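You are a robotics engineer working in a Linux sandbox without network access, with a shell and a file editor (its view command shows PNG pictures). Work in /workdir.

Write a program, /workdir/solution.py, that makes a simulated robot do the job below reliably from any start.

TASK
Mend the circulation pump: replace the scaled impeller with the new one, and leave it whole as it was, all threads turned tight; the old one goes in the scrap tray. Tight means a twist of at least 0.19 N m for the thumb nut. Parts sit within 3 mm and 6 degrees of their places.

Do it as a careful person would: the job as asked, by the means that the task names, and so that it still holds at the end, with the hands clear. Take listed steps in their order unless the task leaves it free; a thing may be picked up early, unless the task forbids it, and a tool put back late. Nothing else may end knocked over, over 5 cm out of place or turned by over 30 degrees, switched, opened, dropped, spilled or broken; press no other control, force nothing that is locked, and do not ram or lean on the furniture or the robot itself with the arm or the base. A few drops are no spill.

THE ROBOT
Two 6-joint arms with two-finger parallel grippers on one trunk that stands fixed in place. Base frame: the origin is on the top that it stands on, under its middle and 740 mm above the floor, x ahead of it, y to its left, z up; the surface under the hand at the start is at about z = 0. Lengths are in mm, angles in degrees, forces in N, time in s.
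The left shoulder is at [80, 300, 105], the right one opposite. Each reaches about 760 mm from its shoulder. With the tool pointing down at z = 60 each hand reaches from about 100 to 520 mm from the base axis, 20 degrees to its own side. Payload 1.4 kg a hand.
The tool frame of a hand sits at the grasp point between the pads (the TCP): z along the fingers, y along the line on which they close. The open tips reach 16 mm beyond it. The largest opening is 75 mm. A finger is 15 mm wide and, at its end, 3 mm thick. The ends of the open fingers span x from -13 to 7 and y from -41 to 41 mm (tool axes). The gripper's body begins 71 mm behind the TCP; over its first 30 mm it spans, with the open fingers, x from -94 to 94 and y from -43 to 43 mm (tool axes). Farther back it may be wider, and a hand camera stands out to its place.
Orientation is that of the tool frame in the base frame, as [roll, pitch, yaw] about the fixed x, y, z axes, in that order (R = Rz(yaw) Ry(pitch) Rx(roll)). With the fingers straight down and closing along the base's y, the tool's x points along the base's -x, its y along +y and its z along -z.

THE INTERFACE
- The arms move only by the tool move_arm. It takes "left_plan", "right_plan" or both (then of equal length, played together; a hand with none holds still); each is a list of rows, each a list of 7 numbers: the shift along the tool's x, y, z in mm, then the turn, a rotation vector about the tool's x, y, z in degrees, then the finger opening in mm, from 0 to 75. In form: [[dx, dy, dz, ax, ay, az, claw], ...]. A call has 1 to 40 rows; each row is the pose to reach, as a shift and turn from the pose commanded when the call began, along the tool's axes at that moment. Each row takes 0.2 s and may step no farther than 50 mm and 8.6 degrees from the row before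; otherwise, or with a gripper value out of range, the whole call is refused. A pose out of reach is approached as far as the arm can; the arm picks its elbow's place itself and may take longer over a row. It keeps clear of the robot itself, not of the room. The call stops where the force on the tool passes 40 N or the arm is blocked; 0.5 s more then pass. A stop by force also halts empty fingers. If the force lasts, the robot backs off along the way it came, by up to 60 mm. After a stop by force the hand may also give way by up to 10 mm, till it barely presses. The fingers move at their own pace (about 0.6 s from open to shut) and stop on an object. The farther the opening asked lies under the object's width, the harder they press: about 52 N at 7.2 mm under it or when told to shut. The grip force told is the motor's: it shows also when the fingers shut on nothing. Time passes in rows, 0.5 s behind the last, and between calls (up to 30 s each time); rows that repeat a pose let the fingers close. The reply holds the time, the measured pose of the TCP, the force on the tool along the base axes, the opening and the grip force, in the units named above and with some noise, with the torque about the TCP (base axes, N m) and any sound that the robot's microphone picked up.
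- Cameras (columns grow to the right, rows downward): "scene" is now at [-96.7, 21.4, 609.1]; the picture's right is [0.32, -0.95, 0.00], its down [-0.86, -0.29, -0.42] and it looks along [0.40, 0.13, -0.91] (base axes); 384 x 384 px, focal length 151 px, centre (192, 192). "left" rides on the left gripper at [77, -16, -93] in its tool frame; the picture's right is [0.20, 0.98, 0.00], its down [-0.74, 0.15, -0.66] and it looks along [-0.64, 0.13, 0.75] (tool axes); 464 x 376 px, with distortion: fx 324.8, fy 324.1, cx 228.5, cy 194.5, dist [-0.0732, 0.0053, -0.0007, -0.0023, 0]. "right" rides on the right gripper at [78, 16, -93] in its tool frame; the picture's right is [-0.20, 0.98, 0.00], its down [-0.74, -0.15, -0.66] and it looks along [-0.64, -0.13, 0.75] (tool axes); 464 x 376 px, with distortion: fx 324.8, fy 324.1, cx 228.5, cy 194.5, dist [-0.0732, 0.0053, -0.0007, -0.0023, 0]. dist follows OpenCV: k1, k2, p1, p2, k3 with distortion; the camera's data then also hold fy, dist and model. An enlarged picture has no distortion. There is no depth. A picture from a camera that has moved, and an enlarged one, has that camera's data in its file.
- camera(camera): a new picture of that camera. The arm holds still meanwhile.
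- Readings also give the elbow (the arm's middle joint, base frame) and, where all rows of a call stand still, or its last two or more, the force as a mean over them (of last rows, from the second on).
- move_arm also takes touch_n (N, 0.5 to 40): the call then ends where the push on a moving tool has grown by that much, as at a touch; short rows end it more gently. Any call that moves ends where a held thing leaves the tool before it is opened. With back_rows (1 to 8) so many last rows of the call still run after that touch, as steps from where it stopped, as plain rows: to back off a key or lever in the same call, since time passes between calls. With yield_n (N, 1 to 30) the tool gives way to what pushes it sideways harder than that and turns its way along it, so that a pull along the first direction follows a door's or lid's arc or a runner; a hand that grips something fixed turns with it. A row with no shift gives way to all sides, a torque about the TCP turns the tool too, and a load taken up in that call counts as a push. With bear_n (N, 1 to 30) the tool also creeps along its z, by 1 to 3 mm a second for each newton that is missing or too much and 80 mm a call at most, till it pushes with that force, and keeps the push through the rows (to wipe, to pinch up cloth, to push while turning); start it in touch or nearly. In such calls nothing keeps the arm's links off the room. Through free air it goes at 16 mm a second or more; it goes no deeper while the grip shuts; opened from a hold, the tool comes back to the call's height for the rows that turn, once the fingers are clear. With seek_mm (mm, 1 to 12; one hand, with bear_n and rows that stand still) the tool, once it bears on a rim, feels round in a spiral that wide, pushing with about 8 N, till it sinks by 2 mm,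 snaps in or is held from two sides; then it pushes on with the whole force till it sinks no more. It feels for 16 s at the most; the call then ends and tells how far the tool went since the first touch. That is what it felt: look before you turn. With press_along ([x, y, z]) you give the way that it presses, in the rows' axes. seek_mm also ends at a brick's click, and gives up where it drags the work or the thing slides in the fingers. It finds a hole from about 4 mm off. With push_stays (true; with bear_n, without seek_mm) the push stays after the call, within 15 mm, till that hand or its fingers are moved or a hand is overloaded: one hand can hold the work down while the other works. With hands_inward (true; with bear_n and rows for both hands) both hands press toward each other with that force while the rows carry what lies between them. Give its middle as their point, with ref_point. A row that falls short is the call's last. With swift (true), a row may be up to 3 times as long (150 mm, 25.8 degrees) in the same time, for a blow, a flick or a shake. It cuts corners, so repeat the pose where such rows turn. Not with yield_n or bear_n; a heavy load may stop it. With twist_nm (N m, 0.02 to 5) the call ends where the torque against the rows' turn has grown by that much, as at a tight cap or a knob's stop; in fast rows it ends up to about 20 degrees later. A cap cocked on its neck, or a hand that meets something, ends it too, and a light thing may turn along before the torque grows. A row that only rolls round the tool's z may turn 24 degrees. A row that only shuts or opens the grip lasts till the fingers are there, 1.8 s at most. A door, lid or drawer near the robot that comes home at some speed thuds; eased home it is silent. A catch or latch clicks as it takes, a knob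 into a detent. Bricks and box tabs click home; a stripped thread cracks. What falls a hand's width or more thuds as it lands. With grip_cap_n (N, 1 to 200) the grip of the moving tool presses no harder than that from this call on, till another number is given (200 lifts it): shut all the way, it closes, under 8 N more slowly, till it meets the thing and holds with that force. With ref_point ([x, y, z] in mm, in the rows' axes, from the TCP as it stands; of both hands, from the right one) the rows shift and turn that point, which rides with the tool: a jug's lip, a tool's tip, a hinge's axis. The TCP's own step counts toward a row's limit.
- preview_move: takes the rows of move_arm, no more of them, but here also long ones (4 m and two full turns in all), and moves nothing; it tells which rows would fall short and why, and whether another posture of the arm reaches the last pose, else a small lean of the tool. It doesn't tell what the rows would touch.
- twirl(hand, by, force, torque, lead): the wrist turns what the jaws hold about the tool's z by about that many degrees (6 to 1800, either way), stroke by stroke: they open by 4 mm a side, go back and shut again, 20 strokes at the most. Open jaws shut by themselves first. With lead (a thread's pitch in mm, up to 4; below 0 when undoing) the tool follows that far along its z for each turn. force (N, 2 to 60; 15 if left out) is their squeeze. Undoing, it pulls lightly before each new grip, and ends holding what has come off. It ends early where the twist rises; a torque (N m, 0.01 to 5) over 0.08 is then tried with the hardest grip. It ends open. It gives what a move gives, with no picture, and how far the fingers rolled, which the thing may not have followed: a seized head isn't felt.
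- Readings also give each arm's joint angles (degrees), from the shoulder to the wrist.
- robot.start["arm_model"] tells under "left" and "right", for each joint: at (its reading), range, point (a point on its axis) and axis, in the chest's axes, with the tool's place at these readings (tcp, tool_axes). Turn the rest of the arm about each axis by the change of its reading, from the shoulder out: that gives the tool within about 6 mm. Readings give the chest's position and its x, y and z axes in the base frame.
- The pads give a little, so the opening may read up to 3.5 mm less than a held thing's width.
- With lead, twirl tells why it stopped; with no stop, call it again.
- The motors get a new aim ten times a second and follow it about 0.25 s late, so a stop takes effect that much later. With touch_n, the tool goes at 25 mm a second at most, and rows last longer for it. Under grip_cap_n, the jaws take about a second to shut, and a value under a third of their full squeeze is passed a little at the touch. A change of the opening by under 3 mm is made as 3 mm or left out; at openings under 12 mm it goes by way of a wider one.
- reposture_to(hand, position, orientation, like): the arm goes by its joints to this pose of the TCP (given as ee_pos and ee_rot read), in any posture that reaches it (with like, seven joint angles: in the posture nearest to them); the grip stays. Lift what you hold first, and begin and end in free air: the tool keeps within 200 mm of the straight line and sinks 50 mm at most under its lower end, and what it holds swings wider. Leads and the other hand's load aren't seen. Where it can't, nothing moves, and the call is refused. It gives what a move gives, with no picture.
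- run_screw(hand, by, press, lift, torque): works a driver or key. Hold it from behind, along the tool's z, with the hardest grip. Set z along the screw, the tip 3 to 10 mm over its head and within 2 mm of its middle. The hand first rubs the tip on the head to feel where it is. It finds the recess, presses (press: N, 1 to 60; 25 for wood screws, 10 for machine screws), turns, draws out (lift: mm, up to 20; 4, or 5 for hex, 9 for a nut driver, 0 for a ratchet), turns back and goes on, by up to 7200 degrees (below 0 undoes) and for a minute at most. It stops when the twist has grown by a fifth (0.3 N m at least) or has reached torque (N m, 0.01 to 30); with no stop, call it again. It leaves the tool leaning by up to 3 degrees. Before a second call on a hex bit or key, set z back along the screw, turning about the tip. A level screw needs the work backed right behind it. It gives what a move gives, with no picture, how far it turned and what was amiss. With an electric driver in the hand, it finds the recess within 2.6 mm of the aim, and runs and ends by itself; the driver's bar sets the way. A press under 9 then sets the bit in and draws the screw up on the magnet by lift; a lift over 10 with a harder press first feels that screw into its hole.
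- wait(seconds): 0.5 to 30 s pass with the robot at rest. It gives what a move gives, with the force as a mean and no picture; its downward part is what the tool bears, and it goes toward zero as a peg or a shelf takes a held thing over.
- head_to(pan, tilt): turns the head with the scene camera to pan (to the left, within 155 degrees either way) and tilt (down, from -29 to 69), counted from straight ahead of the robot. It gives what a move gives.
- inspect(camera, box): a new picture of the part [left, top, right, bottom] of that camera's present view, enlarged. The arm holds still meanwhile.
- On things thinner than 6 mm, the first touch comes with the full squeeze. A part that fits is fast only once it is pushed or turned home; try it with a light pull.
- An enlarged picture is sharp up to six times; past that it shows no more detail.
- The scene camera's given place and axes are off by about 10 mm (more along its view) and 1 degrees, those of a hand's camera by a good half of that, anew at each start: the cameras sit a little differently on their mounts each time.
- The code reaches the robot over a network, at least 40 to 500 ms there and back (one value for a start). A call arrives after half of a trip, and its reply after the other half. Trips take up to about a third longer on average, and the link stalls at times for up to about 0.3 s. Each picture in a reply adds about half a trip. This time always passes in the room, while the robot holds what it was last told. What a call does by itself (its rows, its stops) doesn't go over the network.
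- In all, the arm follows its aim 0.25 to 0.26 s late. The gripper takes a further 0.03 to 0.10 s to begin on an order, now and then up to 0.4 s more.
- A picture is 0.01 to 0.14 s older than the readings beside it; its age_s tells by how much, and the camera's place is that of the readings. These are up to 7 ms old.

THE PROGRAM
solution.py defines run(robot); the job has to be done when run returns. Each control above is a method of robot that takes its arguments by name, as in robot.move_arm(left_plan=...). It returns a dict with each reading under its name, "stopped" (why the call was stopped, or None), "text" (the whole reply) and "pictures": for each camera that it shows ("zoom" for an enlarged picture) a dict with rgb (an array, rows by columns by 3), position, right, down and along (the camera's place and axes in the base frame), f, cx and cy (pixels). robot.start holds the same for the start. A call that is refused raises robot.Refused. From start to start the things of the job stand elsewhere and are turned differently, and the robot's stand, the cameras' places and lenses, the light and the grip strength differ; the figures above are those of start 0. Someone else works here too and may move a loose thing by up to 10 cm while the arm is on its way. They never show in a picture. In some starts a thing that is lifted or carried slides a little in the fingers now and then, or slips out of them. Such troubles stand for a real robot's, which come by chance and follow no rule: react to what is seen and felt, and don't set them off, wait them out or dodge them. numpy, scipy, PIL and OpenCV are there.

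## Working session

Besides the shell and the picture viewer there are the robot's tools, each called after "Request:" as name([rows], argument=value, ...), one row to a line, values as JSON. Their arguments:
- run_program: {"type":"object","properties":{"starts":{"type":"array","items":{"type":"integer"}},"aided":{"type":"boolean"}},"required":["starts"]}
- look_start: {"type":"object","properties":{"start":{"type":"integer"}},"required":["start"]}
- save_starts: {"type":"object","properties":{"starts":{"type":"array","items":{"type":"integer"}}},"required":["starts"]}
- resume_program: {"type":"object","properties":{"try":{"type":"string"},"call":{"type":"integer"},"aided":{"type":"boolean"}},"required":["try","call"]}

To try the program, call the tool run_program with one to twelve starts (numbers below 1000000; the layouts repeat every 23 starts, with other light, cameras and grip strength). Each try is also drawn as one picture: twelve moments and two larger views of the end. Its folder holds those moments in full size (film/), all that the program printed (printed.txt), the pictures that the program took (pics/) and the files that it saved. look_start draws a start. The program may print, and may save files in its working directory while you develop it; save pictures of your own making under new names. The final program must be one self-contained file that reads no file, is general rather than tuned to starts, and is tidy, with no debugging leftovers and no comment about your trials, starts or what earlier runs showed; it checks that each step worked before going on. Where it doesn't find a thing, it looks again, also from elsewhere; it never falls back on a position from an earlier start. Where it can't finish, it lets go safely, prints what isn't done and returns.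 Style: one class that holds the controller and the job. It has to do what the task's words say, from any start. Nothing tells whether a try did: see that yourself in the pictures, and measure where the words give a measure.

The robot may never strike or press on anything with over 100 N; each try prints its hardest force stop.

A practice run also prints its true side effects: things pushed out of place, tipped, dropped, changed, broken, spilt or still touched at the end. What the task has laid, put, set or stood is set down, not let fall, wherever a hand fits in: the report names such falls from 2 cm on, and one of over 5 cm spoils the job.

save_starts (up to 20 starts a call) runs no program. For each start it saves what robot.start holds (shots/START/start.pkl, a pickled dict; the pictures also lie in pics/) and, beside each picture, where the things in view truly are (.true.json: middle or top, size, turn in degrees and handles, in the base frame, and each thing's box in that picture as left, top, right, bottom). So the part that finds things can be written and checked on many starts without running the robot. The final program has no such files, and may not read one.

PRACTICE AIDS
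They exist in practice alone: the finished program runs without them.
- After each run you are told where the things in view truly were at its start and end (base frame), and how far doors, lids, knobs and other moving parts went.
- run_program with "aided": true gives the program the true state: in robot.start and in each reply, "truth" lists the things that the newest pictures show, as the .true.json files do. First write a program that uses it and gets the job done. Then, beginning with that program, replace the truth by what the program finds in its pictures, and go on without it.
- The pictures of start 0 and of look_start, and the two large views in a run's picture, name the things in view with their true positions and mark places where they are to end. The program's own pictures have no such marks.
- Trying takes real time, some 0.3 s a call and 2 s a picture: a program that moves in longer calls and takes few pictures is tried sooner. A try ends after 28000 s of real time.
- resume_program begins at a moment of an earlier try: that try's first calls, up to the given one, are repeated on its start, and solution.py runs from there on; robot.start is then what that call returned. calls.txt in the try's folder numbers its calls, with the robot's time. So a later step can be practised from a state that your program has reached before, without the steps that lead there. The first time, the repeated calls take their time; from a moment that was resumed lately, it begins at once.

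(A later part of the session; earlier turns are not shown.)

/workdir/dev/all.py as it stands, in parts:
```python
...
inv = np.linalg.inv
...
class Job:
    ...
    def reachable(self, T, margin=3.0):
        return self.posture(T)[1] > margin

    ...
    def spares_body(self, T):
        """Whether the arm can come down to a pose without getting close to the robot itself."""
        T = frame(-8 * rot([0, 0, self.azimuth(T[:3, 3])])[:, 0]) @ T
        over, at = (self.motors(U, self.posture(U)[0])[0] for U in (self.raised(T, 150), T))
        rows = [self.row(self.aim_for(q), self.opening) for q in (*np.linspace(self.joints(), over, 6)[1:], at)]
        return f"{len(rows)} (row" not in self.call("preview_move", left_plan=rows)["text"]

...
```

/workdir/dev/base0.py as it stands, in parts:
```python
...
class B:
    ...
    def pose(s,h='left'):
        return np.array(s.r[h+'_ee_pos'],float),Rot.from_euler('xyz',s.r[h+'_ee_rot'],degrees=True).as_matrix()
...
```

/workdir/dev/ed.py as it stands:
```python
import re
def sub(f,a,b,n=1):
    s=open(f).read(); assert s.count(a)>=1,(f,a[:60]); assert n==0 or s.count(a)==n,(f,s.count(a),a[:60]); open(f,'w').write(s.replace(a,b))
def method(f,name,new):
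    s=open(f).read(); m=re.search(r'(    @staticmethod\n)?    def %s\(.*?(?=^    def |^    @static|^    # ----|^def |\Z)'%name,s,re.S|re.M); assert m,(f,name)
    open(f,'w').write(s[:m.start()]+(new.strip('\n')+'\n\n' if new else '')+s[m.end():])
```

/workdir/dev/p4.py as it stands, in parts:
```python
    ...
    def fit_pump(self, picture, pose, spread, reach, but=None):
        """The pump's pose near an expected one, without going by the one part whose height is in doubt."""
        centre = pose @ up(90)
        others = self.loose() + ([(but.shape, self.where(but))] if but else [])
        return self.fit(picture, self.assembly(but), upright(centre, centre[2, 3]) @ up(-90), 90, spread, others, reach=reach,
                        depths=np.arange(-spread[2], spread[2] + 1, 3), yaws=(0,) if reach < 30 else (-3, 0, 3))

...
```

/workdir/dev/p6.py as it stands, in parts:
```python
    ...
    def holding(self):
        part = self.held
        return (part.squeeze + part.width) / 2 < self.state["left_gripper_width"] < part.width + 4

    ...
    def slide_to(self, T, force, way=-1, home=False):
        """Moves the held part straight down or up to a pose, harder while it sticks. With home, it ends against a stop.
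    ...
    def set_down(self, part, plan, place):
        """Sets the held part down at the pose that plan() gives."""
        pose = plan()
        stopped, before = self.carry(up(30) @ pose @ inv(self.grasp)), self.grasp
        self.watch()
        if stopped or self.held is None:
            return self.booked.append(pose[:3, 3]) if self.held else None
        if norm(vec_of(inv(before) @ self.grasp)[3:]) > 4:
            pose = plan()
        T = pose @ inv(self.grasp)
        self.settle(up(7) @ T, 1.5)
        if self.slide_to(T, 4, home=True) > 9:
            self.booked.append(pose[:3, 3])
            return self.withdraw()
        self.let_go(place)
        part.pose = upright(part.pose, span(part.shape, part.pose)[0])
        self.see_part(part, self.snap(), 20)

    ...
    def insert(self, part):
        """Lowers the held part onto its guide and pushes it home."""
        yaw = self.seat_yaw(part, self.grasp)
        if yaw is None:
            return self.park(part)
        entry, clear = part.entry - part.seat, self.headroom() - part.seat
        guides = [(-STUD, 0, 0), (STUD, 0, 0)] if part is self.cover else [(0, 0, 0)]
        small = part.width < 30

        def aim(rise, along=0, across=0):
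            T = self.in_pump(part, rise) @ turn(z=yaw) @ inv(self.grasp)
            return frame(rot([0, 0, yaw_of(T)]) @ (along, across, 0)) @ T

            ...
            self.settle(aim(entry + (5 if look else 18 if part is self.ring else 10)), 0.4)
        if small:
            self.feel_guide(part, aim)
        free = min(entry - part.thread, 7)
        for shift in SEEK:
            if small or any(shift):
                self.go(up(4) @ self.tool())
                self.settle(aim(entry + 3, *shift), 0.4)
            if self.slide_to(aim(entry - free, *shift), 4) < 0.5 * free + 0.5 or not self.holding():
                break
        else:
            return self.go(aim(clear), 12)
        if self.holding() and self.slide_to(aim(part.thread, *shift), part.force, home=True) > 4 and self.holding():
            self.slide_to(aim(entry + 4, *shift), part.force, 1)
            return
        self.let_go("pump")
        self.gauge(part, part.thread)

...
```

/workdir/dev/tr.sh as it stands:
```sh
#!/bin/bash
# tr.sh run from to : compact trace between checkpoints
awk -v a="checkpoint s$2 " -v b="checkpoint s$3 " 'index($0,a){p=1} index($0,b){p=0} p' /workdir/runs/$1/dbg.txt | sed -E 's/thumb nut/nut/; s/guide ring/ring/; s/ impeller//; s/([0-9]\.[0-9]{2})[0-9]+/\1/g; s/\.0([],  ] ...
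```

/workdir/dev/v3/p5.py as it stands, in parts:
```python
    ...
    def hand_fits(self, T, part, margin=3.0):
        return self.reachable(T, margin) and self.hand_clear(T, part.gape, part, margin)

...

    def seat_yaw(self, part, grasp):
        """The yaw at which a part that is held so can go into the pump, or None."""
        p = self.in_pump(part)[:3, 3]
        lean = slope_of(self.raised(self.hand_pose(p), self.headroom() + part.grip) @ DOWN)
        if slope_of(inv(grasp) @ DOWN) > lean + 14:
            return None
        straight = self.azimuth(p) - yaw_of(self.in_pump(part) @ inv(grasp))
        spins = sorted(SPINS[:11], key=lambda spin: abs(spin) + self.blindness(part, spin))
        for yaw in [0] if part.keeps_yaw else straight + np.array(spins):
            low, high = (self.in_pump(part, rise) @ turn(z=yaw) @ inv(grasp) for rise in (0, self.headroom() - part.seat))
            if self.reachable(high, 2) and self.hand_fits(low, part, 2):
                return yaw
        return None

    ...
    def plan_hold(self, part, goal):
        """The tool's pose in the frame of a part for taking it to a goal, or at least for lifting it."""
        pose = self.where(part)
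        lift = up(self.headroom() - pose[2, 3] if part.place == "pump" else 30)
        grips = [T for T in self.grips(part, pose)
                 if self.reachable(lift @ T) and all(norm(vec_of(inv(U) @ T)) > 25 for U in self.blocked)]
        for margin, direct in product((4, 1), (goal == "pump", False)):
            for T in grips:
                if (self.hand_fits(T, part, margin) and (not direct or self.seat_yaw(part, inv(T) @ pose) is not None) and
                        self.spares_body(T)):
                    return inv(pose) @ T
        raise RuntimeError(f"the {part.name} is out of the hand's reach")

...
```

```bash
cd /workdir/dev; export OMP_NUM_THREADS=1; python - <<'E'
from ed import *
sub('p4.py',"yaws=(0,) if reach < 30 else (-3, 0, 3))","yaws=(0,) if reach < 30 else range(-12, 13, 4))")
E
(python t15.py hint 022 021 > a.txt &  python t15.py hint 019 020 > b.txt; wait); cat a.txt b.txt | cut -c1-150
```

```text
022_start13 11 True off [4. 0.] score0 0.25 best 0.29 [0.81 0.81 0.81 0.49 0.81 0.81] err [ 5. -8. 10.] -1 10.0s
022_start52 12 True off [-4.  0.] score0 0.26 best 0.26 [0.73 0.73 0.39 0.74 0.73 0.43] err [ 4. -5.  2.] -5 10.9s
022_start53 14 True off [-4.  0.] score0 0.22 best 0.24 [0.51 0.47 0.39 0.55 0.48 0.72] err [ 5. -4.  4.] 3 11.3s
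022_start55 19 True off [ 4. -4.] score0 0.22 best 0.23 [0.83 0.75 0.84 0.83 0.84 0.65] err [-10.   6.   2.] 2 11.1s
022_start57 11 True off [4. 0.] score0 0.23 best 0.25 [0.69 0.69 0.68 0.69 0.37 0.3 ] err [ 2. -2.  4.] -1 11.4s
022_start59 11 True off [ 8. -4.] score0 0.23 best 0.24 [0.77 0.77 0.77 0.27 0.76 0.77] err [-5. -3.  9.] -2 11.7s
022_start60 11 True off [ 0. -4.] score0 0.23 best 0.25 [0.45 0.81 0.46 0.39 0.39 0.81] err [ 4. -7.  1.] 1 10.7s
022_start62 33 False off [0. 0.] score0 0.17 best 0.17 [0.21 0.22 0.22 0.24 0.22 0.21] err [-274. -434.    0.] 79 10.2s
022_start64 11 True off [0. 0.] score0 0.28 best 0.28 [0.83 0.83 0.83 0.83 0.83 0.38] err [ 4. -2.  1.] 0 11.4s
022_start65 31 True off [4. 0.] score0 0.23 best 0.26 [0.75 0.77 0.76 0.5  0.77 0.76] err [0. 0. 1.] 0 11.7s
022_start66 19 True off [ 0. -4.] score0 0.25 best 0.28 [0.78 0.78 0.4  0.78 0.44 0.46] err [-8.  5. -6.] -2 11.7s
022_start68 11 True off [ 4. -4.] score0 0.26 best 0.27 [0.8  0.35 0.58 0.57 0.81 0.36] err [-4.  2. -1.] -3 11.2s
021_start13 11 True off [4. 0.] score0 0.25 best 0.28 [0.8  0.8  0.8  0.81 0.45 0.76] err [ 5. -8. 10.] -2 11.8s
021_start4 11 True off [-4. -4.] score0 0.27 best 0.28 [0.49 0.63 0.63 0.41 0.6  0.64] err [ 5. -6.  2.] -2 11.7s
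019_start1 11 True off [-4.  0.] score0 0.27 best 0.29 [0.69 0.7  0.69 0.4  0.69 0.69] err [-0. -1. -2.] 2 10.2s
019_start10 11 True off [-4.  0.] score0 0.28 best 0.31 [0.81 0.8  0.81 0.8  0.81 0.37] err [ 1. -2. -2.] -3 11.6s
019_start11 11 True off [4. 4.] score0 0.30 best 0.31 [0.74 0.74 0.74 0.65 0.74 0.74] err [7. 3. 4.] -1 12.0s
019_start12 11 True off [0. 0.] score0 0.31 best 0.31 [0.72 0.72 0.71 0.63 0.55 0.71] err [-2. -4. -0.] -1 12.3s
019_start16 14 True off [0. 4.] score0 0.25 best 0.26 [0.38 0.47 0.79 0.44 0.8  0.8 ] err [4. 7. 2.] 0 12.1s
019_start2 11 True off [-4.  4.] score0 0.22 best 0.24 [0.68 0.44 0.68 0.68 0.43 0.69] err [10. -2. -2.] 0 11.5s
019_start22 11 True off [0. 0.] score0 0.32 best 0.37 [0.78 0.82 0.45 0.78 0.39 0.55] err [5. 3. 1.] -3 11.8s
019_start3 11 True off [0. 0.] score0 0.31 best 0.33 [0.66 0.68 0.43 0.41 0.35 0.42] err [ 2.  1. -1.] -2 11.8s
019_start4 11 True off [-4.  0.] score0 0.30 best 0.32 [0.63 0.74 0.75 0.7  0.38 0.62] err [ 5. -2. -1.] 0 11.9s
019_start5 13 True off [-4.  4.] score0 0.29 best 0.32 [0.74 0.41 0.74 0.75 0.33 0.74] err [ 6. -8.  0.] 1 11.9s
019_start6 13 True off [0. 0.] score0 0.24 best 0.25 [0.62 0.64 0.58 0.61 0.57 0.63] err [ 1.  1. -1.] -5 11.6s
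019_start8 11 True off [0. 4.] score0 0.30 best 0.31 [0.77 0.77 0.47 0.56 0.77 0.44] err [ 6. -3.  0.] 2 11.9s
020_start13 14 True off [ 0. -4.] score0 0.26 best 0.28 [0.77 0.77 0.77 0.78 0.78 0.78] err [  4. -16.  13.] -2 11.6s
020_start15 13 True off [4. 0.] score0 0.30 best 0.30 [0.56 0.56 0.73 0.37 0.54 0.39] err [3. 1. 2.] 1 11.2s
020_start17 11 True off [4. 0.] score0 0.27 best 0.29 [0.76 0.77 0.76 0.44 0.37 0.55] err [-1. -1.  2.] 1 10.6s
020_start21 13 True off [-4.  0.] score0 0.23 best 0.24 [0.72 0.72 0.64 0.72 0.72 0.38] err [ 2. -7. -0.] 0 10.0s
020_start3 11 True off [0. 0.] score0 0.31 best 0.33 [0.66 0.66 0.41 0.39 0.63 0.42] err [ 2.  0. -1.] -2 11.8s
020_start5 13 True off [-4.  4.] score0 0.30 best 0.34 [0.73 0.73 0.41 0.74 0.73 0.69] err [ 6. -8.  0.] 1 11.4s
```

```bash
cd /workdir/dev; ./tr.sh 022_start65 6 8 | grep -v ' fit ' | cut -c1-170 | head -90
```

```text
== checkpoint s6 347 480.3
> take new/bench pump call 347 t 480.3
 < sight new/bench True r452 az21 z50 s-0 t6 w35.8 F[1.8,1,0]  [479,458,18] t0 y-136 err [2.5 0.7 0.1]
 < sight new/bench True r451 az21 z25.3 s0 t6 w35.8 F[2.6,0.9,0.3]  [479,458,18] t0 y-136 err [2.1 2.3 0.3]
 < watch True r451 az21 z56.7 s0 t7 w14.7 F[-1.9,0,-2]  [479,459,49] t0 y-136 err [2.5 1.3 0.4]
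< take r451 az21 z56.7 s0 t7 w14.7 F[-1.9,0,-2]  [479,459,49] t0 y-136 err [2.5 1.3 0.4]
> insert new/hand call 366 t 501.4
 < watch True r290 az-9 z143.4 s0 t6 w14.7 F[2.2,-0.4,1.7]  [343,253,137] t1 y-166 err [ 2.1 -0.4 -0.4]
 < watch True r292 az-10 z118.8 s0 t7 w14.7 F[1.4,-0.7,-0.1]  [345,251,113] t1 y-167 err [ 2.4 0.4 -1. ]
 < watch True r291 az-10 z116 s0 t7 w14.7 F[-0.4,-0.3,0.2]  [344,252,110] t1 y-167 err [ 2.5 0.1 -0.8]
 > feel_guide new/hand call 378 t 513.9
 < slide_to 4 -0.26 r292 az-9 z110 s-1 t7 w14.7 F[-2.2,0.2,-1.8]  [347,256,104] t0 y-167 err [ 1.6 0.7 -0.9]
 < feel_guide r292 az-9 z110 s-1 t7 w14.7 F[-2.2,0.2,-1.8]  [347,256,104] t0 y-167 err [ 1.4 0.7 -0.6]
 < slide_to 4 4.85 r292 az-10 z108.2 s0 t7 w14.7 F[0.5,0.7,-0.8]  [346,252,102] t0 y-167 err [ 1.4 -0.2 -0.4]
 < slide_to 4 4.97 r290 az-10 z108.4 s0 t7 w14.7 F[1.6,0.7,1]  [344,252,102] t1 y-167 err [ 1.4 -0.7 -0.2]
 < slide_to 4 5.12 r292 az-10 z108.2 s0 t6 w14.7 F[-1.1,0.3,-2.8]  [346,252,102] t0 y-167 err [ 1.2 -0.7 -0.4]
 < slide_to 4 5.17 r291 az-9 z108.4 s0 t6 w14.7 F[1.7,-0.5,-1.4]  [345,252,102] t0 y-167 err [ 1.3 0.7 -0.2]
 < slide_to 4 7.15 r292 az-10 z112.4 s1 t6 w14.7 F[1.4,0.3,0.8]  [345,250,106] t0 y-167 err [ 1.7 -1.1 -0.2]
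 < slide_to 4 6.79 r288 az-10 z109.9 s0 t7 w14.7 F[-0.2,0.6,0]  [341,252,104] t0 y-167 err [ 1.7 -0.2 -0.7]
 < slide_to 4 6.73 r295 az-10 z110 s0 t7 w14.7 F[-0.2,0.5,0.2]  [349,251,104] t1 y-167 err [ 1.2 -0.5 -0.6]
< insert r291 az-10 z139.1 s0 t6 w14.7 F[-0.2,0.2,-1.1]  [344,252,133] t0 y-167 err [ 2.2 -0.5 -0.5]
> insert new/hand call 449 t 585.5
 < watch True r291 az-10 z144.1 s0 t6 w14.7 F[-1.3,1.1,-0.4]  [344,252,138] t0 y-167 err [ 2.1 -1.1 -0.6]
 < watch True r292 az-10 z119.4 s0 t7 w14.7 F[0.5,-0.4,0.7]  [345,251,113] t1 y-168 err [ 2.3 -0.2 -0.3]
 < watch True r291 az-10 z115.2 s0 t7 w14.7 F[0.5,-0.3,0.4]  [344,252,109] t1 y-168 err [ 2.3 -0.2 -0.5]
 > feel_guide new/hand call 461 t 596.0
 < slide_to 4 -0.38 r291 az-8 z110 s-1 t7 w14.7 F[-0.9,0.2,-0.5]  [345,257,104] t0 y-168 err [ 1.8 0.3 -0.8]
 < feel_guide r291 az-8 z110 s-1 t7 w14.7 F[-0.9,0.2,-0.5]  [345,257,104] t0 y-168 err [ 1.4 0.3 -0.4]
 < slide_to 4 4.99 r292 az-10 z107.9 s0 t6 w14.7 F[1.8,0,1]  [346,252,102] t0 y-167 err [ 0.8 -1. -0.4]
 < slide_to 4 7.49 r287 az-10 z111 s0 t6 w14.7 F[0.3,-0.7,-1.2]  [341,252,105] t0 y-168 err [ 1.4 0.7 -0.3]
 < slide_to 4 7.13 r295 az-10 z109.7 s0 t7 w14.7 F[0.1,-0.1,-0.3]  [348,251,104] t1 y-168 err [ 1.7 -0.4 -0.6]
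 < slide_to 4 2.21 r291 az-9 z105.1 s-0 t7 w14.7 F[-1.4,-0.3,-1.9]  [345,252,99] t0 y-168 err [ 1.2 0.8 -0.2]
 < slide_to 32 -2.94 r291 az-9 z87.9 s0 t7 w14.7 F[2.1,-1.2,3.7]  [345,252,82] t0 y-168 err [ 1.3 0.6 -0.5]
 < let_go pump r290 az-9 z115.8 s0 t7 w35.8 F[-0.9,-0.4,-1]  [345,252,82] t0 y-168 err [ 1.5 -0. -0.5] rise -0.0
 < gauge new/pump 0 True r290 az-9 z115.8 s0 t7 w35.8 F[-0.9,-0.4,-1]  [345,252,82] t0 y-168 err [ 1.7 -0.2 -0.3] rise 0.0
< insert r290 az-9 z115.8 s0 t7 w35.8 F[-0.9,-0.4,-1]  [345,252,82] t0 y-168 err [ 1.7 -0.2 -0.3] rise 0.0
== checkpoint s7 526 660.9
> take ring/bench pump call 526 t 660.9
 scan [(0.47,[453,151],74),(0.32,[449,167],74),(0.12,[465,163],74),(0.12,[467,141],74)]
 < sight ring/bench True r436 az-10 z40.2 s-15 t0 w74.6 F[-1.9,0.9,-0.8]  [450,152,9] t0 y-106 err [ 1.8 -1.2 0. ]
< take r436 az-10 z40.2 s-15 t0 w74.6 F[-1.9,0.9,-0.8]  [450,152,9] t0 y-106 err [ 1.8 -1.2 0. ]
> take ring/bench pump call 530 t 665.1
 < sight ring/bench True r421 az-21 z39.7 s30 t0 w74.6 F[0.8,-0.1,-0.5]  [450,152,9] t0 y-106 err [ 1.5 -1.2 -0.3]
 < sight ring/bench True r419 az-21 z13.3 s30 t1 w74.6 F[-3.2,0.2,0.1]  [450,152,9] t0 y-106 err [1.6 0.6 0. ]
 < watch True r420 az-21 z38.5 s29 t0 w57 F[-0.8,-0.1,-0.5]  [451,152,35] t0 y-106 err [2.1 0.8 0.9]
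< take r420 az-21 z38.5 s29 t0 w57 F[-0.8,-0.1,-0.5]  [451,152,35] t0 y-106 err [2.1 0.8 0.9]
> insert ring/hand call 548 t 683.5
 < watch True r294 az-9 z133 s-12 t1 w57 F[2,-0.8,0.8]  [348,252,130] t1 y-135 err [1.7 0.5 0.1]
 < watch True r290 az-9 z110.7 s-11 t0 w57 F[0.3,0.1,0.2]  [345,253,108] t0 y-135 err [ 1. -0.4 0.1]
 < watch True r290 az-10 z98.1 s-11 t0 w57 F[-2.9,0.2,-1.6]  [345,251,96] t0 y-135 err [ 0.6 0.3 -0.6]
 < watch True r290 az-10 z98.2 s-11 t0 w57 F[0.5,-0.1,-0.8]  [345,252,96] t0 y-135 err [ 0.6 0.1 -0.4]
 < slide_to 4 0.50 r289 az-9 z90.8 s-11 t0 w57 F[1.1,0,1.2]  [344,252,88] t0 y-135 err [0.7 0.7 0.1]
 < slide_to 8 -1.32 r288 az-9 z89.7 s-11 t0 w57 F[-0.7,0.2,-0.8]  [344,252,88] t0 y-135 err [ 0.4 1.1 -0.9]
 < let_go pump r288 az-9 z116.7 s-11 t0 w74.9 F[-0.2,-0.8,-1.5]  [344,252,88] t0 y-135 err [ 1.6 0.5 -0.9] rise -0.5
 < gauge ring/pump 0 True r288 az-9 z116.7 s-11 t0 w74.9 F[-0.2,-0.8,-1.5]  [344,252,88] t0 y-135 err [1.4 0.2 0.2] rise 0.0
< insert r288 az-9 z116.7 s-11 t0 w74.9 F[-0.2,-0.8,-1.5]  [344,252,88] t0 y-135 err [1.4 0.2 0.2] rise 0.0
```

```bash
cd /workdir/dev; for d in ../runs/02[02]_*; do echo -n "$(basename $d): "; awk '/> insert (new|thumb)/{p=1; printf " [%s",$3} /< insert/{if(p)printf "]"; p=0} p&&/< slide_to/{printf " %s:%s",$3,$4} p&&/< feel_guide/{printf " |"}' $d/dbg.txt | sed 's/ 4:/ /g'; echo; done
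```

```text
020_start13: 
020_start15:  [new 1.03 | 2.12 32:-3.29] [thumb -1.18 | 0.78 8.0:-0.46] [thumb -1.09 | 0.41 8.0:-1.04]
020_start17:  [new -0.00 | 4.93 4.97 6.85 1.34 32:-1.50] [thumb -1.00 | 0.58 8.0:-0.43] [thumb -1.26 | 0.42 8.0:0.02]
020_start21:  [new 0.34 | 1.66 32:-1.88] [thumb -0.20 | 0.49 8.0:-0.58] [thumb -0.48 | 0.47 8.0:0.07]
020_start3:  [new 0.02 | 0.97 32:-1.43] [thumb -1.11 | 0.23 8.0:-0.37] [thumb -1.15 | 0.54 8.0:-0.47]
020_start5:  [new -0.04 | 2.20 32:-1.80] [thumb 0.01 | 0.64 8.0:-0.35] [thumb -0.63 | 5.94 0.19 8.0:-0.11]
022_start13:  [new 0.33 | 1.76 32:-4.70] [thumb 0.78 | 0.18 8.0:-1.30] [thumb 0.71 | 6.36 -0.09 8.0:-0.86]
022_start52:  [new -0.37 | 1.95 32:-1.68] [thumb 0.51 | 0.31 8.0:-0.21] [thumb 0.38 | 0.53 8.0:-0.13]
022_start53:  [new -0.77 | 2.29 32:-1.89] [thumb 0.05 | 0.17 8.0:-0.43] [thumb -0.62 | 0.22 8.0:-0.46]
022_start55:  [new 0.13 | 2.85 32:-2.67] [thumb -0.21 | 0.58 8.0:-0.26]
022_start57:  [new -0.06 | 1.00 32:-4.14] [thumb -0.41 | 6.10 0.77 8.0:-0.78] [thumb 0.39 | 0.83 8.0:-0.71]
022_start59:  [new 0.29 | 1.89 32:-5.11] [thumb -1.69 | 5.70 0.16 8.0:-0.71] [thumb -0.98 | 0.56 8.0:-1.18]
022_start60:  [new 0.15] [new 0.10 | 0.98 32:-1.42] [thumb -0.26 | 0.34 8.0:-0.76] [thumb -0.31 | 0.18 8.0:-0.22]
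022_start62: 
022_start64:  [new 0.22 | 1.25 32:-2.62] [thumb 0.30 | 0.63 8.0:-0.39] [thumb -1.85 | 5.71 0.34 8.0:-0.17]
022_start65:  [new -0.26 | 4.85 4.97 5.12 5.17 7.15 6.79 6.73] [new -0.38 | 4.99 7.49 7.13 2.21 32:-2.94] [thumb -0.20 | 0.83 8.0:-0.64] [thumb 0.10 | 0.24 8.0:-0.47]
022_start66:  [new -0.37 | 5.41 5.03 4.67 5.20 3.38 32:-3.20] [thumb 0.63 | 0.06 8.0:-0.88] [thumb -0.61 | 6.00 6.07 6.15 5.83 0.17 8.0:-0.12]
022_start68:  [new 2.28] [new -0.21 | 4.85 6.92 6.83 5.12 3.04 32:-2.65] [thumb -0.39 | 0.33 8.0:-0.51] [thumb 1.00 | 0.52 8.0:-0.59]
```

```bash
cd /workdir/dev; ./tr.sh 022_start55 8 9 | grep -v ' fit ' | cut -c1-170 | head -40;  ./tr.sh 022_start60 6 7 | grep -v ' fit ' | cut -c1-170 | head -30; ./tr.sh 022_start66 6 7 | grep -v ' fit ' | cut -c1-170 | head -30
```

```text
== checkpoint s8 430 593.1
> take cover/bench pump call 430 t 593.1
 < sight cover/bench True r315 az10 z72.7 s30 t1 w56 F[-3.1,-1.5,-0.1]  [370,354,27] t0 y-51 err [0.4 1. 0.4]
 < sight cover/bench True r316 az10 z37.7 s30 t0 w56 F[-0.2,0.4,-0.1]  [370,354,27] t0 y-51 err [-0.1 0.9 0.3]
 < watch True r313 az10 z62.6 s30 t1 w31 F[-0.2,0.4,-1]  [368,354,53] t0 y-51 err [-0.3 -0. -0.2]
< take r313 az10 z62.6 s30 t1 w31 F[-0.2,0.4,-1]  [368,354,53] t0 y-51 err [-0.3 -0. -0.2]
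> insert cover/hand call 447 t 612.7
 > set_down cover/hand bench call 447 t 612.7
 < watch True r302 az6 z70.6 s60 t0 w31 F[-3.4,0.1,-0.4]  [360,333,61] t0 y-25 err [ 0.5 -0.6 -0.3]
 < slide_to 4 -1.08 r300 az6 z36.9 s60 t0 w31 F[-1.4,-1.2,-0.2]  [359,332,28] t1 y-25 err [-0.5 1.1 -1.1]
 < let_go bench r300 az6 z70.9 s60 t1 w56 F[1.1,-0.2,-0.7]  [359,332,27] t0 y-25 err [-0.5 1.1 -0.1]
 < set_down r300 az6 z70.9 s60 t1 w56 F[1.1,-0.2,-0.7]  [359,332,27] t0 y-25 err [-0.7 0.8 0.2]
< insert r300 az6 z70.9 s60 t1 w56 F[1.1,-0.2,-0.7]  [359,332,27] t0 y-25 err [-0.7 0.8 0.2]
> take cover/bench pump call 461 t 628.2
 < sight cover/bench True r299 az6 z73.3 s60 t1 w56 F[0.7,1,0.6]  [359,332,27] t0 y-25 err [ 0.1 -0.1 -0.1]
 < sight cover/bench True r300 az6 z36.2 s60 t1 w56 F[-0.1,-0.3,-0.2]  [359,332,27] t0 y-25 err [-0.5 -0.2 -0.1]
 < watch True r300 az6 z63.5 s60 t1 w31 F[-0.5,0.7,-1.5]  [358,331,54] t1 y-25 err [ 0.3 -0.1 -0.6]
< take r300 az6 z63.5 s60 t1 w31 F[-0.5,0.7,-1.5]  [358,331,54] t1 y-25 err [ 0.3 -0.1 -0.6]
> insert cover/hand call 478 t 645.9
 < watch True r286 az-41 z156.8 s30 t0 w31 F[0.5,0.3,-0.5]  [277,115,147] t0 y-101 err [ 0.7 -0.8 -0.3]
 < watch True r286 az-41 z155.7 s30 t1 w31 F[-1,1.4,-1.4]  [276,113,145] t1 y-101 err [-0.2 -0.8 0.6]
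 < watch True r286 az-41 z151 s30 t1 w31 F[0.2,-0.6,-1.4]  [275,113,140] t1 y-102 err [ 0.3 -0.3 0.9]
 < watch True r286 az-41 z152.2 s31 t1 w31 F[0.7,-1.4,0.5]  [275,113,142] t1 y-101 err [ 0.5 -0.8 0. ]
 < slide_to 4 0.72 r286 az-41 z140.3 s31 t1 w31 F[1.3,-0.4,0.3]  [275,113,130] t1 y-101 err [ 0.6 -0.9 0.2]
 < slide_to 8 -0.42 r285 az-41 z116.3 s31 t1 w31 F[0.9,0.2,0.4]  [275,113,106] t1 y-101 err [ 0.3 -0.1 0.1]
 < let_go pump r286 az-41 z151.8 s31 t0 w56 F[-1.1,1.7,-1.5]  [275,114,105] t0 y-101 err [ 0.8 -1.3 1.1] rise 0.7
 < gauge cover/pump 0 True r286 az-41 z151.8 s31 t0 w56 F[-1.1,1.7,-1.5]  [275,114,105] t0 y-101 err [ 0.6 -1.1 -0.6] rise 0.0
< insert r286 az-41 z151.8 s31 t0 w56 F[-1.1,1.7,-1.5]  [275,114,105] t0 y-101 err [ 0.6 -1.1 -0.6] rise 0.0
== checkpoint s6 312 529.0
> take new/bench pump call 312 t 529.0
 < sight new/bench True r571 az16 z53.5 s0 t30 w36 F[0.4,-1,-0.1]  [607,455,18] t0 y-144 err [3.2 3.3 1.1]
 < sight new/bench True r573 az16 z26 s-0 t30 w36 F[-0.6,-0.7,-1.1]  [607,455,18] t0 y-144 err [3.9 3.3 2. ]
 < watch True r572 az16 z55.9 s-0 t30 w14.7 F[-4.5,-2.1,-2.4]  [605,455,47] t0 y-144 err [1.5 1.5 2.4]
< take r572 az16 z55.9 s-0 t30 w14.7 F[-4.5,-2.1,-2.4]  [605,455,47] t0 y-144 err [1.5 1.5 2.4]
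> insert new/hand call 329 t 553.2
 > set_down new/hand bench call 329 t 553.2
 < watch True r436 az-10 z52.4 s89 t30 w14.7 F[0.5,-0.2,-0.1]  [489,221,45] t1 y-81 err [0.4 2.8 1.1]
 < slide_to 4 0.15 r434 az-9 z21.4 s89 t29 w14.7 F[-0.1,0,1.6]  [486,224,14] t0 y-81 err [1.5 3.2 1.1]
 < let_go bench r434 az-9 z50.9 s89 t29 w35.8 F[-1.1,-0.1,-1.1]  [486,224,14] t0 y-81 err [1.5 3.2 1.1]
 < set_down r434 az-9 z50.9 s89 t29 w35.8 F[-1.1,-0.1,-1.1]  [486,224,14] t0 y-81 err [ 1.2 3.4 -0.7]
< insert r434 az-9 z50.9 s89 t29 w35.8 F[-1.1,-0.1,-1.1]  [486,224,14] t0 y-81 err [ 1.2 3.4 -0.7]
> take new/bench pump call 343 t 572.6
 < sight new/bench True r433 az-10 z50.2 s-0 t1 w35.8 F[-1.9,0.7,-0.4]  [486,224,14] t0 y-81 err [ 2. -0.5 -0.2]
 < sight new/bench True r435 az-10 z22.3 s0 t0 w35.8 F[-2.6,1.1,-0.8]  [486,224,14] t0 y-81 err [ 1.7 -0.2 0.2]
 < watch True r432 az-10 z48.7 s0 t0 w14.7 F[-0.4,0.3,-1.3]  [485,224,41] t0 y-82 err [1.4 0.2 0.8]
< take r432 az-10 z48.7 s0 t0 w14.7 F[-0.4,0.3,-1.3]  [485,224,41] t0 y-82 err [1.4 0.2 0.8]
> insert new/hand call 360 t 595.6
 < watch True r314 az7 z141.8 s-0 t0 w14.7 F[0.8,0.5,0.7]  [372,336,136] t0 y-66 err [-0. -0.3 -0.6]
 < watch True r311 az6 z119.6 s-0 t0 w14.7 F[0.1,-0.8,-0.3]  [369,335,113] t0 y-66 err [ 0.4 -0.3 0.3]
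 < watch True r312 az6 z115.6 s0 t0 w14.7 F[0.2,0.2,0]  [370,334,109] t0 y-66 err [0.1 0.3 0.4]
 > feel_guide new/hand call 372 t 610.6
 < slide_to 4 0.10 r310 az7 z111.1 s-1 t0 w14.7 F[-3.6,-0.9,-1.7]  [368,340,105] t0 y-65 err [-0. -0.6 -0.1]
 < feel_guide r310 az7 z111.1 s-1 t0 w14.7 F[-3.6,-0.9,-1.7]  [368,340,105] t0 y-65 err [ 0.1 -0.5 -0.2]
 < slide_to 4 0.98 r311 az6 z104.2 s1 t0 w14.7 F[-2.4,0,-1.6]  [369,336,98] t0 y-65 err [ 0.7 -0.7 -0.1]
 < slide_to 32 -1.42 r311 az6 z88.4 s1 t1 w14.7 F[-0.8,-0.4,-0.3]  [369,336,82] t0 y-65 err [ 0.7 -1.7 0.1]
 < let_go pump r312 az6 z115.5 s1 t0 w35.7 F[-0.9,-0.2,-1.2]  [369,336,82] t0 y-65 err [ 0.6 -0.8 0.1] rise 0.1
 < gauge new/pump 0 True r312 az6 z115.5 s1 t0 w35.7 F[-0.9,-0.2,-1.2]  [369,336,82] t0 y-65 err [ 0.8 -1.6 0.1] rise 0.0
< insert r312 az6 z115.5 s1 t0 w35.7 F[-0.9,-0.2,-1.2]  [369,336,82] t0 y-65 err [ 0.8 -1.6 0.1] rise 0.0
== checkpoint s6 367 558.1
> take new/bench pump call 367 t 558.1
 scan [(0.26,[549,308],42),(0.19,[507,306],42),(0.12,[499,318],42),(0.11,[511,320],42)]
 < sight new/bench True r399 az7 z50.5 s0 t12 w35.8 F[-1.5,-0.7,-0.1]  [548,308,18] t0 y-148 err [ 6.4 -0. -4.6]
< take r399 az7 z50.5 s0 t12 w35.8 F[-1.5,-0.7,-0.1]  [548,308,18] t0 y-148 err [ 6.4 -0. -4.6]
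> take new/bench pump call 371 t 564.8
 < sight new/bench True r494 az1 z49 s-0 t18 w35.8 F[-0.5,0.3,1.5]  [548,308,18] t0 y-148 err [ 3.6 -2.3 -1.6]
 < sight new/bench True r492 az1 z24.5 s0 t18 w35.8 F[4.2,0.3,1]  [548,308,18] t0 y-148 err [ 4.1 -1.6 -1.4]
 < watch True r491 az1 z49.2 s0 t17 w14.9 F[-3.8,-0.1,-1.8]  [546,307,43] t1 y-148 err [ 2.8 -0.6 -0.9]
< take r491 az1 z49.2 s0 t17 w14.9 F[-3.8,-0.1,-1.8]  [546,307,43] t1 y-148 err [ 2.8 -0.6 -0.9]
> insert new/hand call 387 t 583.1
 < watch True r395 az-28 z143.9 s0 t19 w14.9 F[-2.1,1.2,-1.7]  [408,119,137] t1 y-176 err [0.1 0. 0.3]
 < watch True r397 az-27 z120 s-0 t19 w14.8 F[-0.2,-1.2,-0.2]  [409,118,113] t1 y-176 err [1.3 0.3 0.3]
 < watch True r398 az-27 z113.8 s-1 t19 w14.8 F[1.4,-0.7,-0.3]  [410,118,107] t1 y-177 err [ 1.8 0.2 -0.3]
 > feel_guide new/hand call 400 t 598.5
 < slide_to 4 -0.37 r397 az-27 z110.6 s-1 t19 w14.8 F[-2,1.8,-1.2]  [411,123,104] t2 y-176 err [ 2.3 0.1 -0.4]
 < feel_guide r397 az-27 z110.6 s-1 t19 w14.8 F[-2,1.8,-1.2]  [411,123,104] t2 y-176 err [ 1.7 0.3 -0. ]
 < slide_to 4 5.41 r397 az-27 z108.9 s-1 t19 w14.8 F[-6,2.7,-3.1]  [410,119,102] t1 y-176 err [1.1 0.3 0.2]
 < slide_to 4 5.03 r397 az-27 z108.8 s-1 t19 w14.8 F[2.6,-1.9,0.4]  [409,119,102] t2 y-176 err [1.8 0.7 0.1]
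 < slide_to 4 4.67 r398 az-27 z107.8 s-1 t19 w14.8 F[-4.6,2.8,-2.1]  [410,119,101] t2 y-176 err [ 1.3 -0.5 0.1]
 < slide_to 4 5.20 r397 az-27 z108.8 s-1 t19 w14.8 F[-1.1,0.5,-2.1]  [410,119,102] t2 y-177 err [1.3 0.7 0.2]
 < slide_to 4 3.38 r397 az-28 z106.7 s-0 t19 w14.8 F[-2.7,0.7,-2]  [410,118,100] t2 y-176 err [ 0.1 -0.5 0. ]
 < slide_to 32 -3.20 r398 az-27 z89 s-0 t19 w14.8 F[-1.3,-0.2,0.7]  [410,118,83] t1 y-176 err [ 1.1 0.2 -0.6]
 < let_go pump r399 az-27 z117.7 s-1 t19 w35.8 F[-1.9,0.6,-1.5]  [410,118,83] t1 y-176 err [ 0.8 0.7 -0.6] rise 0.3
 < gauge new/pump 0 True r399 az-27 z117.7 s-1 t19 w35.8 F[-1.9,0.6,-1.5]  [410,118,83] t1 y-176 err [ 0.7 0.4 -1. ] rise 0.0
< insert r399 az-27 z117.7 s-1 t19 w35.8 F[-1.9,0.6,-1.5]  [410,118,83] t1 y-176 err [ 0.7 0.4 -1. ] rise 0.0
```

```bash
cd /workdir/dev; export OMP_NUM_THREADS=1; python - <<'E'
from ed import *
sub('p6.py','''            if self.slide_to(aim(entry - free, *shift), 4) < 0.5 * free + 0.5 or not self.holding():
                break
''','''            left = self.slide_to(aim(entry - free, *shift), 4)
            if small and free / 2 < left < free - 1 and self.holding():
                left = self.slide_to(aim(entry - free, *shift), part.force / 2)
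            if left < free / 2 + 0.5 or not self.holding():
                break
''')
sub('p6.py',"yaw = self.seat_yaw(part, self.grasp)\n","yaw = self.seat_yaw(part, self.grasp, 1)\n")
sub('p5.py','def seat_yaw(self, part, grasp):','def seat_yaw(self, part, grasp, margin):')
sub('p5.py','> lean + 14:','> lean + 17 - margin:')
sub('p5.py','if self.reachable(high, 2) and self.hand_fits(low, part, 2):\n                return yaw','if self.reachable(high, margin) and self.hand_fits(low, part, margin):\n                return yaw')
sub('p5.py','''        for margin, direct in product((4, 1), (goal == "pump", False)):
            for T in grips:
                if (self.hand_fits(T, part, margin) and (not direct or self.seat_yaw(part, inv(T) @ pose) is not None) and
                        self.spares_body(T)):
''','''        for margin, seating in ((4, 4), (4, 2), (4, 0), (1, 2), (1, 0)):
            for T in grips if goal == "pump" or not seating else ():
                if (self.hand_fits(T, part, margin) and (not seating or self.seat_yaw(part, inv(T) @ pose, seating) is not None) and
                        self.spares_body(T)):
''')
sub('p6.py','''        if stopped or self.held is None:
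            return self.booked.append(pose[:3, 3]) if self.held else None
''','''        if self.held is None:
            return
        if stopped:
            self.booked.append(pose[:3, 3])
            return
''')
E
cat t5.py; grep -n seat_yaw *.py | grep -v '^all\|^p[0-9]' | cut -c1-120
```

```text
# offline planning check on true layouts
from sv import *
import time,json
def layout(i):
    j=job(i); T={}
    for s in (i,i+23):
        for f in glob.glob(f'/workdir/shots/{s}/pics/*.true.json'): T.update(tdict(json.load(open(f))['things']))
    L,o=loadrun(folder(i))
    for _,r in L: T.update(tdict(r.get('truth',[])))
    P=lambda n,z=0: frame([*T[n]['centre'][:2],z])@turn(z=T[n]['yaw'])
    j.pump=P('pump cover'); j.scrap_tray=P('scrap tray'); j.parts_tray=P('parts tray'); j.leaflet=P('leaflet'); j.new.pose=P('new impeller',4)
    j.spares_body=lambda T: True; j.doubt=0
    if len(sys.argv)>3: j.offsets=np.array([0,0,0,*map(float,sys.argv[3].split(','))])
    return j,T
def desc(j,T): return 'r%3.0f s%4.0f t%2.0f'%(j.radius(apply(T,PAD)),wrap(yaw_of(T)-j.azimuth(apply(T,PAD))),slope_of(T@DOWN))
if __name__=='__main__':
  ims=[]
  for i in range(int(sys.argv[1]),int(sys.argv[2])):
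    j,T=layout(i); t0=time.time(); out='%2d r%3.0f '%(i,j.radius(j.pump[:3,3]))
    try:
        B=j.plan_parking(j.cover,inv(j.plan_hold(j.cover,'bench')),[]); B=list(apply(B,j.outline(COVER,np.array([1,0,1e3]),12)[0]))
        for n in j.nuts: out+=' %s'%(j.plan_strokes(n),)
        for p in (*j.nuts,j.cover,j.ring,j.old):
            h=j.plan_hold(p,'bench'); j.grasp=inv(h); out+=' |'+p.name[:3]+' '+desc(j,j.where(p)@h)[5:]; p.place='hand'; j.held=p
            p.pose=j.plan_parking(p,j.grasp,B if p.shape is NUT else []) if p is not j.old else j.plan_scrapping(p); p.place='bench'; j.held=None; out+=' > '+desc(j,p.pose@h)
        poses=[(p.shape,p.pose) for p in j.parts]
        out+='\n      '
        for p in (j.new,j.ring,j.cover,*j.nuts):
            h=j.plan_hold(p,'pump'); out+=' |'+p.name[:3]+' '+desc(j,p.pose@h); p.place='hand'; j.held=p; y=j.seat_yaw(p,inv(h))
            out+=' > '+('RELAY' if y is None else desc(j,j.in_pump(p)@turn(z=y)@h)[5:]); p.place='pump'; j.held=None
    except RuntimeError as e: out+=' FAIL '+str(e); poses=[]
    print(out,'%.0fs'%(time.time()-t0),flush=True)
    im=np.full((300,400,3),255,np.uint8); px=lambda q:(int((850-q[1])/3),int((780-q[0])/3))
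    lf=T['leaflet']; LF=frame([*lf['centre'][:2],0])@turn(z=lf['yaw'])
    for shape,pose in poses+[(BODY,j.pump),(SCRAP_TRAY,j.scrap_tray),(PARTS_TRAY,j.parts_tray),([box(-210,210,-96,96,0,1,'xy')],LF),([tube(60,300,0,50,0,1,'o'),tube(0,0,0,55,0,1,'o')],np.eye(4))]:
        for q in apply(pose,j.outline(shape,np.array([1,0,1e3]),2)[0]): cv2.circle(im,px(q),0,(200,0,0) if shape in(NUT,RING,COVER) else (0,0,0))
    cv2.putText(im,str(i),(4,20),0,.7,(0,100,0),2); cv2.imwrite(f'/tmp/pl{i}.png',im)
t5.py:29:            h=j.plan_hold(p,'pump'); out+=' |'+p.name[:3]+' '+desc(j,p.pose@h); p.place='hand'; j.held=p; y=j.s
```

```bash
cd /workdir/runs; for d in 017_* 019_* 02*_*; do grep -H -A400 '> lose' $d/dbg.txt | grep -E '> lose|< lose|< search' | head -6 | sed -E 's/ +/ /g; s/dbg.txt.//' | cut -c1-210; done
```

```text
019_start16/ > lose call 453 t 673.0
019_start16/ < search r338 az66 z144.2 s-0 t3 w75.0 F[0.3, -2.5, -1.6] | true [225.0, 648.0, 27.0] tilt 0 yaw -18.0 err [-5.9 4.3 5.7]
019_start16/ < lose r338 az66 z144.2 s-0 t3 w75.0 F[0.3, -2.5, -1.6] | true [225.0, 648.0, 27.0] tilt 0 yaw -18.0 err [-5.9 4.3 5.7]
019_start4/ > lose call 371 t 603.3
019_start4/ < search r190 az37 z142.1 s0 t0 w75.0 F[0.6, -1.1, -0.7] | true [212.0, 419.0, 9.0] tilt 0 yaw -81.0 err [ 2.8 -0. -1.6]
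019_start4/ < lose r190 az37 z142.1 s0 t0 w75.0 F[0.6, -1.1, -0.7] | true [212.0, 419.0, 9.0] tilt 0 yaw -81.0 err [ 2.8 -0. -1.6]
022_start55/ > lose call 212 t 356.6
022_start55/ < search r286 az-53 z159.7 s-1 t3 w74.7 F[2.1, -2.2, 1.8] | true [257.0, 35.0, 14.0] tilt 0 yaw 168.0 err [ 2.7 -2.7 -2.7]
022_start55/ < lose r286 az-53 z159.7 s-1 t3 w74.7 F[2.1, -2.2, 1.8] | true [257.0, 35.0, 14.0] tilt 0 yaw 168.0 err [ 2.7 -2.7 -2.7]
022_start57/ > lose call 282 t 448.1
022_start57/ < search r188 az-66 z142.1 s-0 t0 w75.1 F[-0.3, 0.2, 0.6] | true [145.0, 108.0, 9.0] tilt 0 yaw -148.0 err [ 3.2 -1.8 0.2]
022_start57/ < lose r188 az-66 z142.1 s-0 t0 w75.1 F[-0.3, 0.2, 0.6] | true [145.0, 108.0, 9.0] tilt 0 yaw -148.0 err [ 3.2 -1.8 0.2]
022_start57/ < search r462 az18 z145.2 s-0 t18 w74.8 F[-7.2, -2.7, -3.1] | true [546.0, 456.0, 18.0] tilt 0 yaw -131.0 err [ 2.8 4.2 -2.3]
022_start59/ > lose call 201 t 320.0
022_start59/ < search r191 az2 z159.4 s0 t0 w74.7 F[2.0, -0.1, 0.6] | true [291.0, 307.0, 8.0] tilt 0 yaw 167.0 err [ 1.2 1.1 -0.4]
022_start59/ < lose r191 az2 z159.4 s0 t0 w74.7 F[2.0, -0.1, 0.6] | true [291.0, 307.0, 8.0] tilt 0 yaw 167.0 err [ 1.2 1.1 -0.4]
022_start68/ > lose call 573 t 719.7
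022_start68/ < search r188 az26 z158.4 s-0 t0 w74.9 F[-1.4, -1.7, -0.9] | true [247.0, 389.0, 8.0] tilt 0 yaw 115.0 err [ 0.9 4.9 -0.4]
022_start68/ < lose r188 az26 z158.4 s-0 t0 w74.9 F[-1.4, -1.7, -0.9] | true [247.0, 389.0, 8.0] tilt 0 yaw 115.0 err [ 0.9 4.9 -0.4]
```

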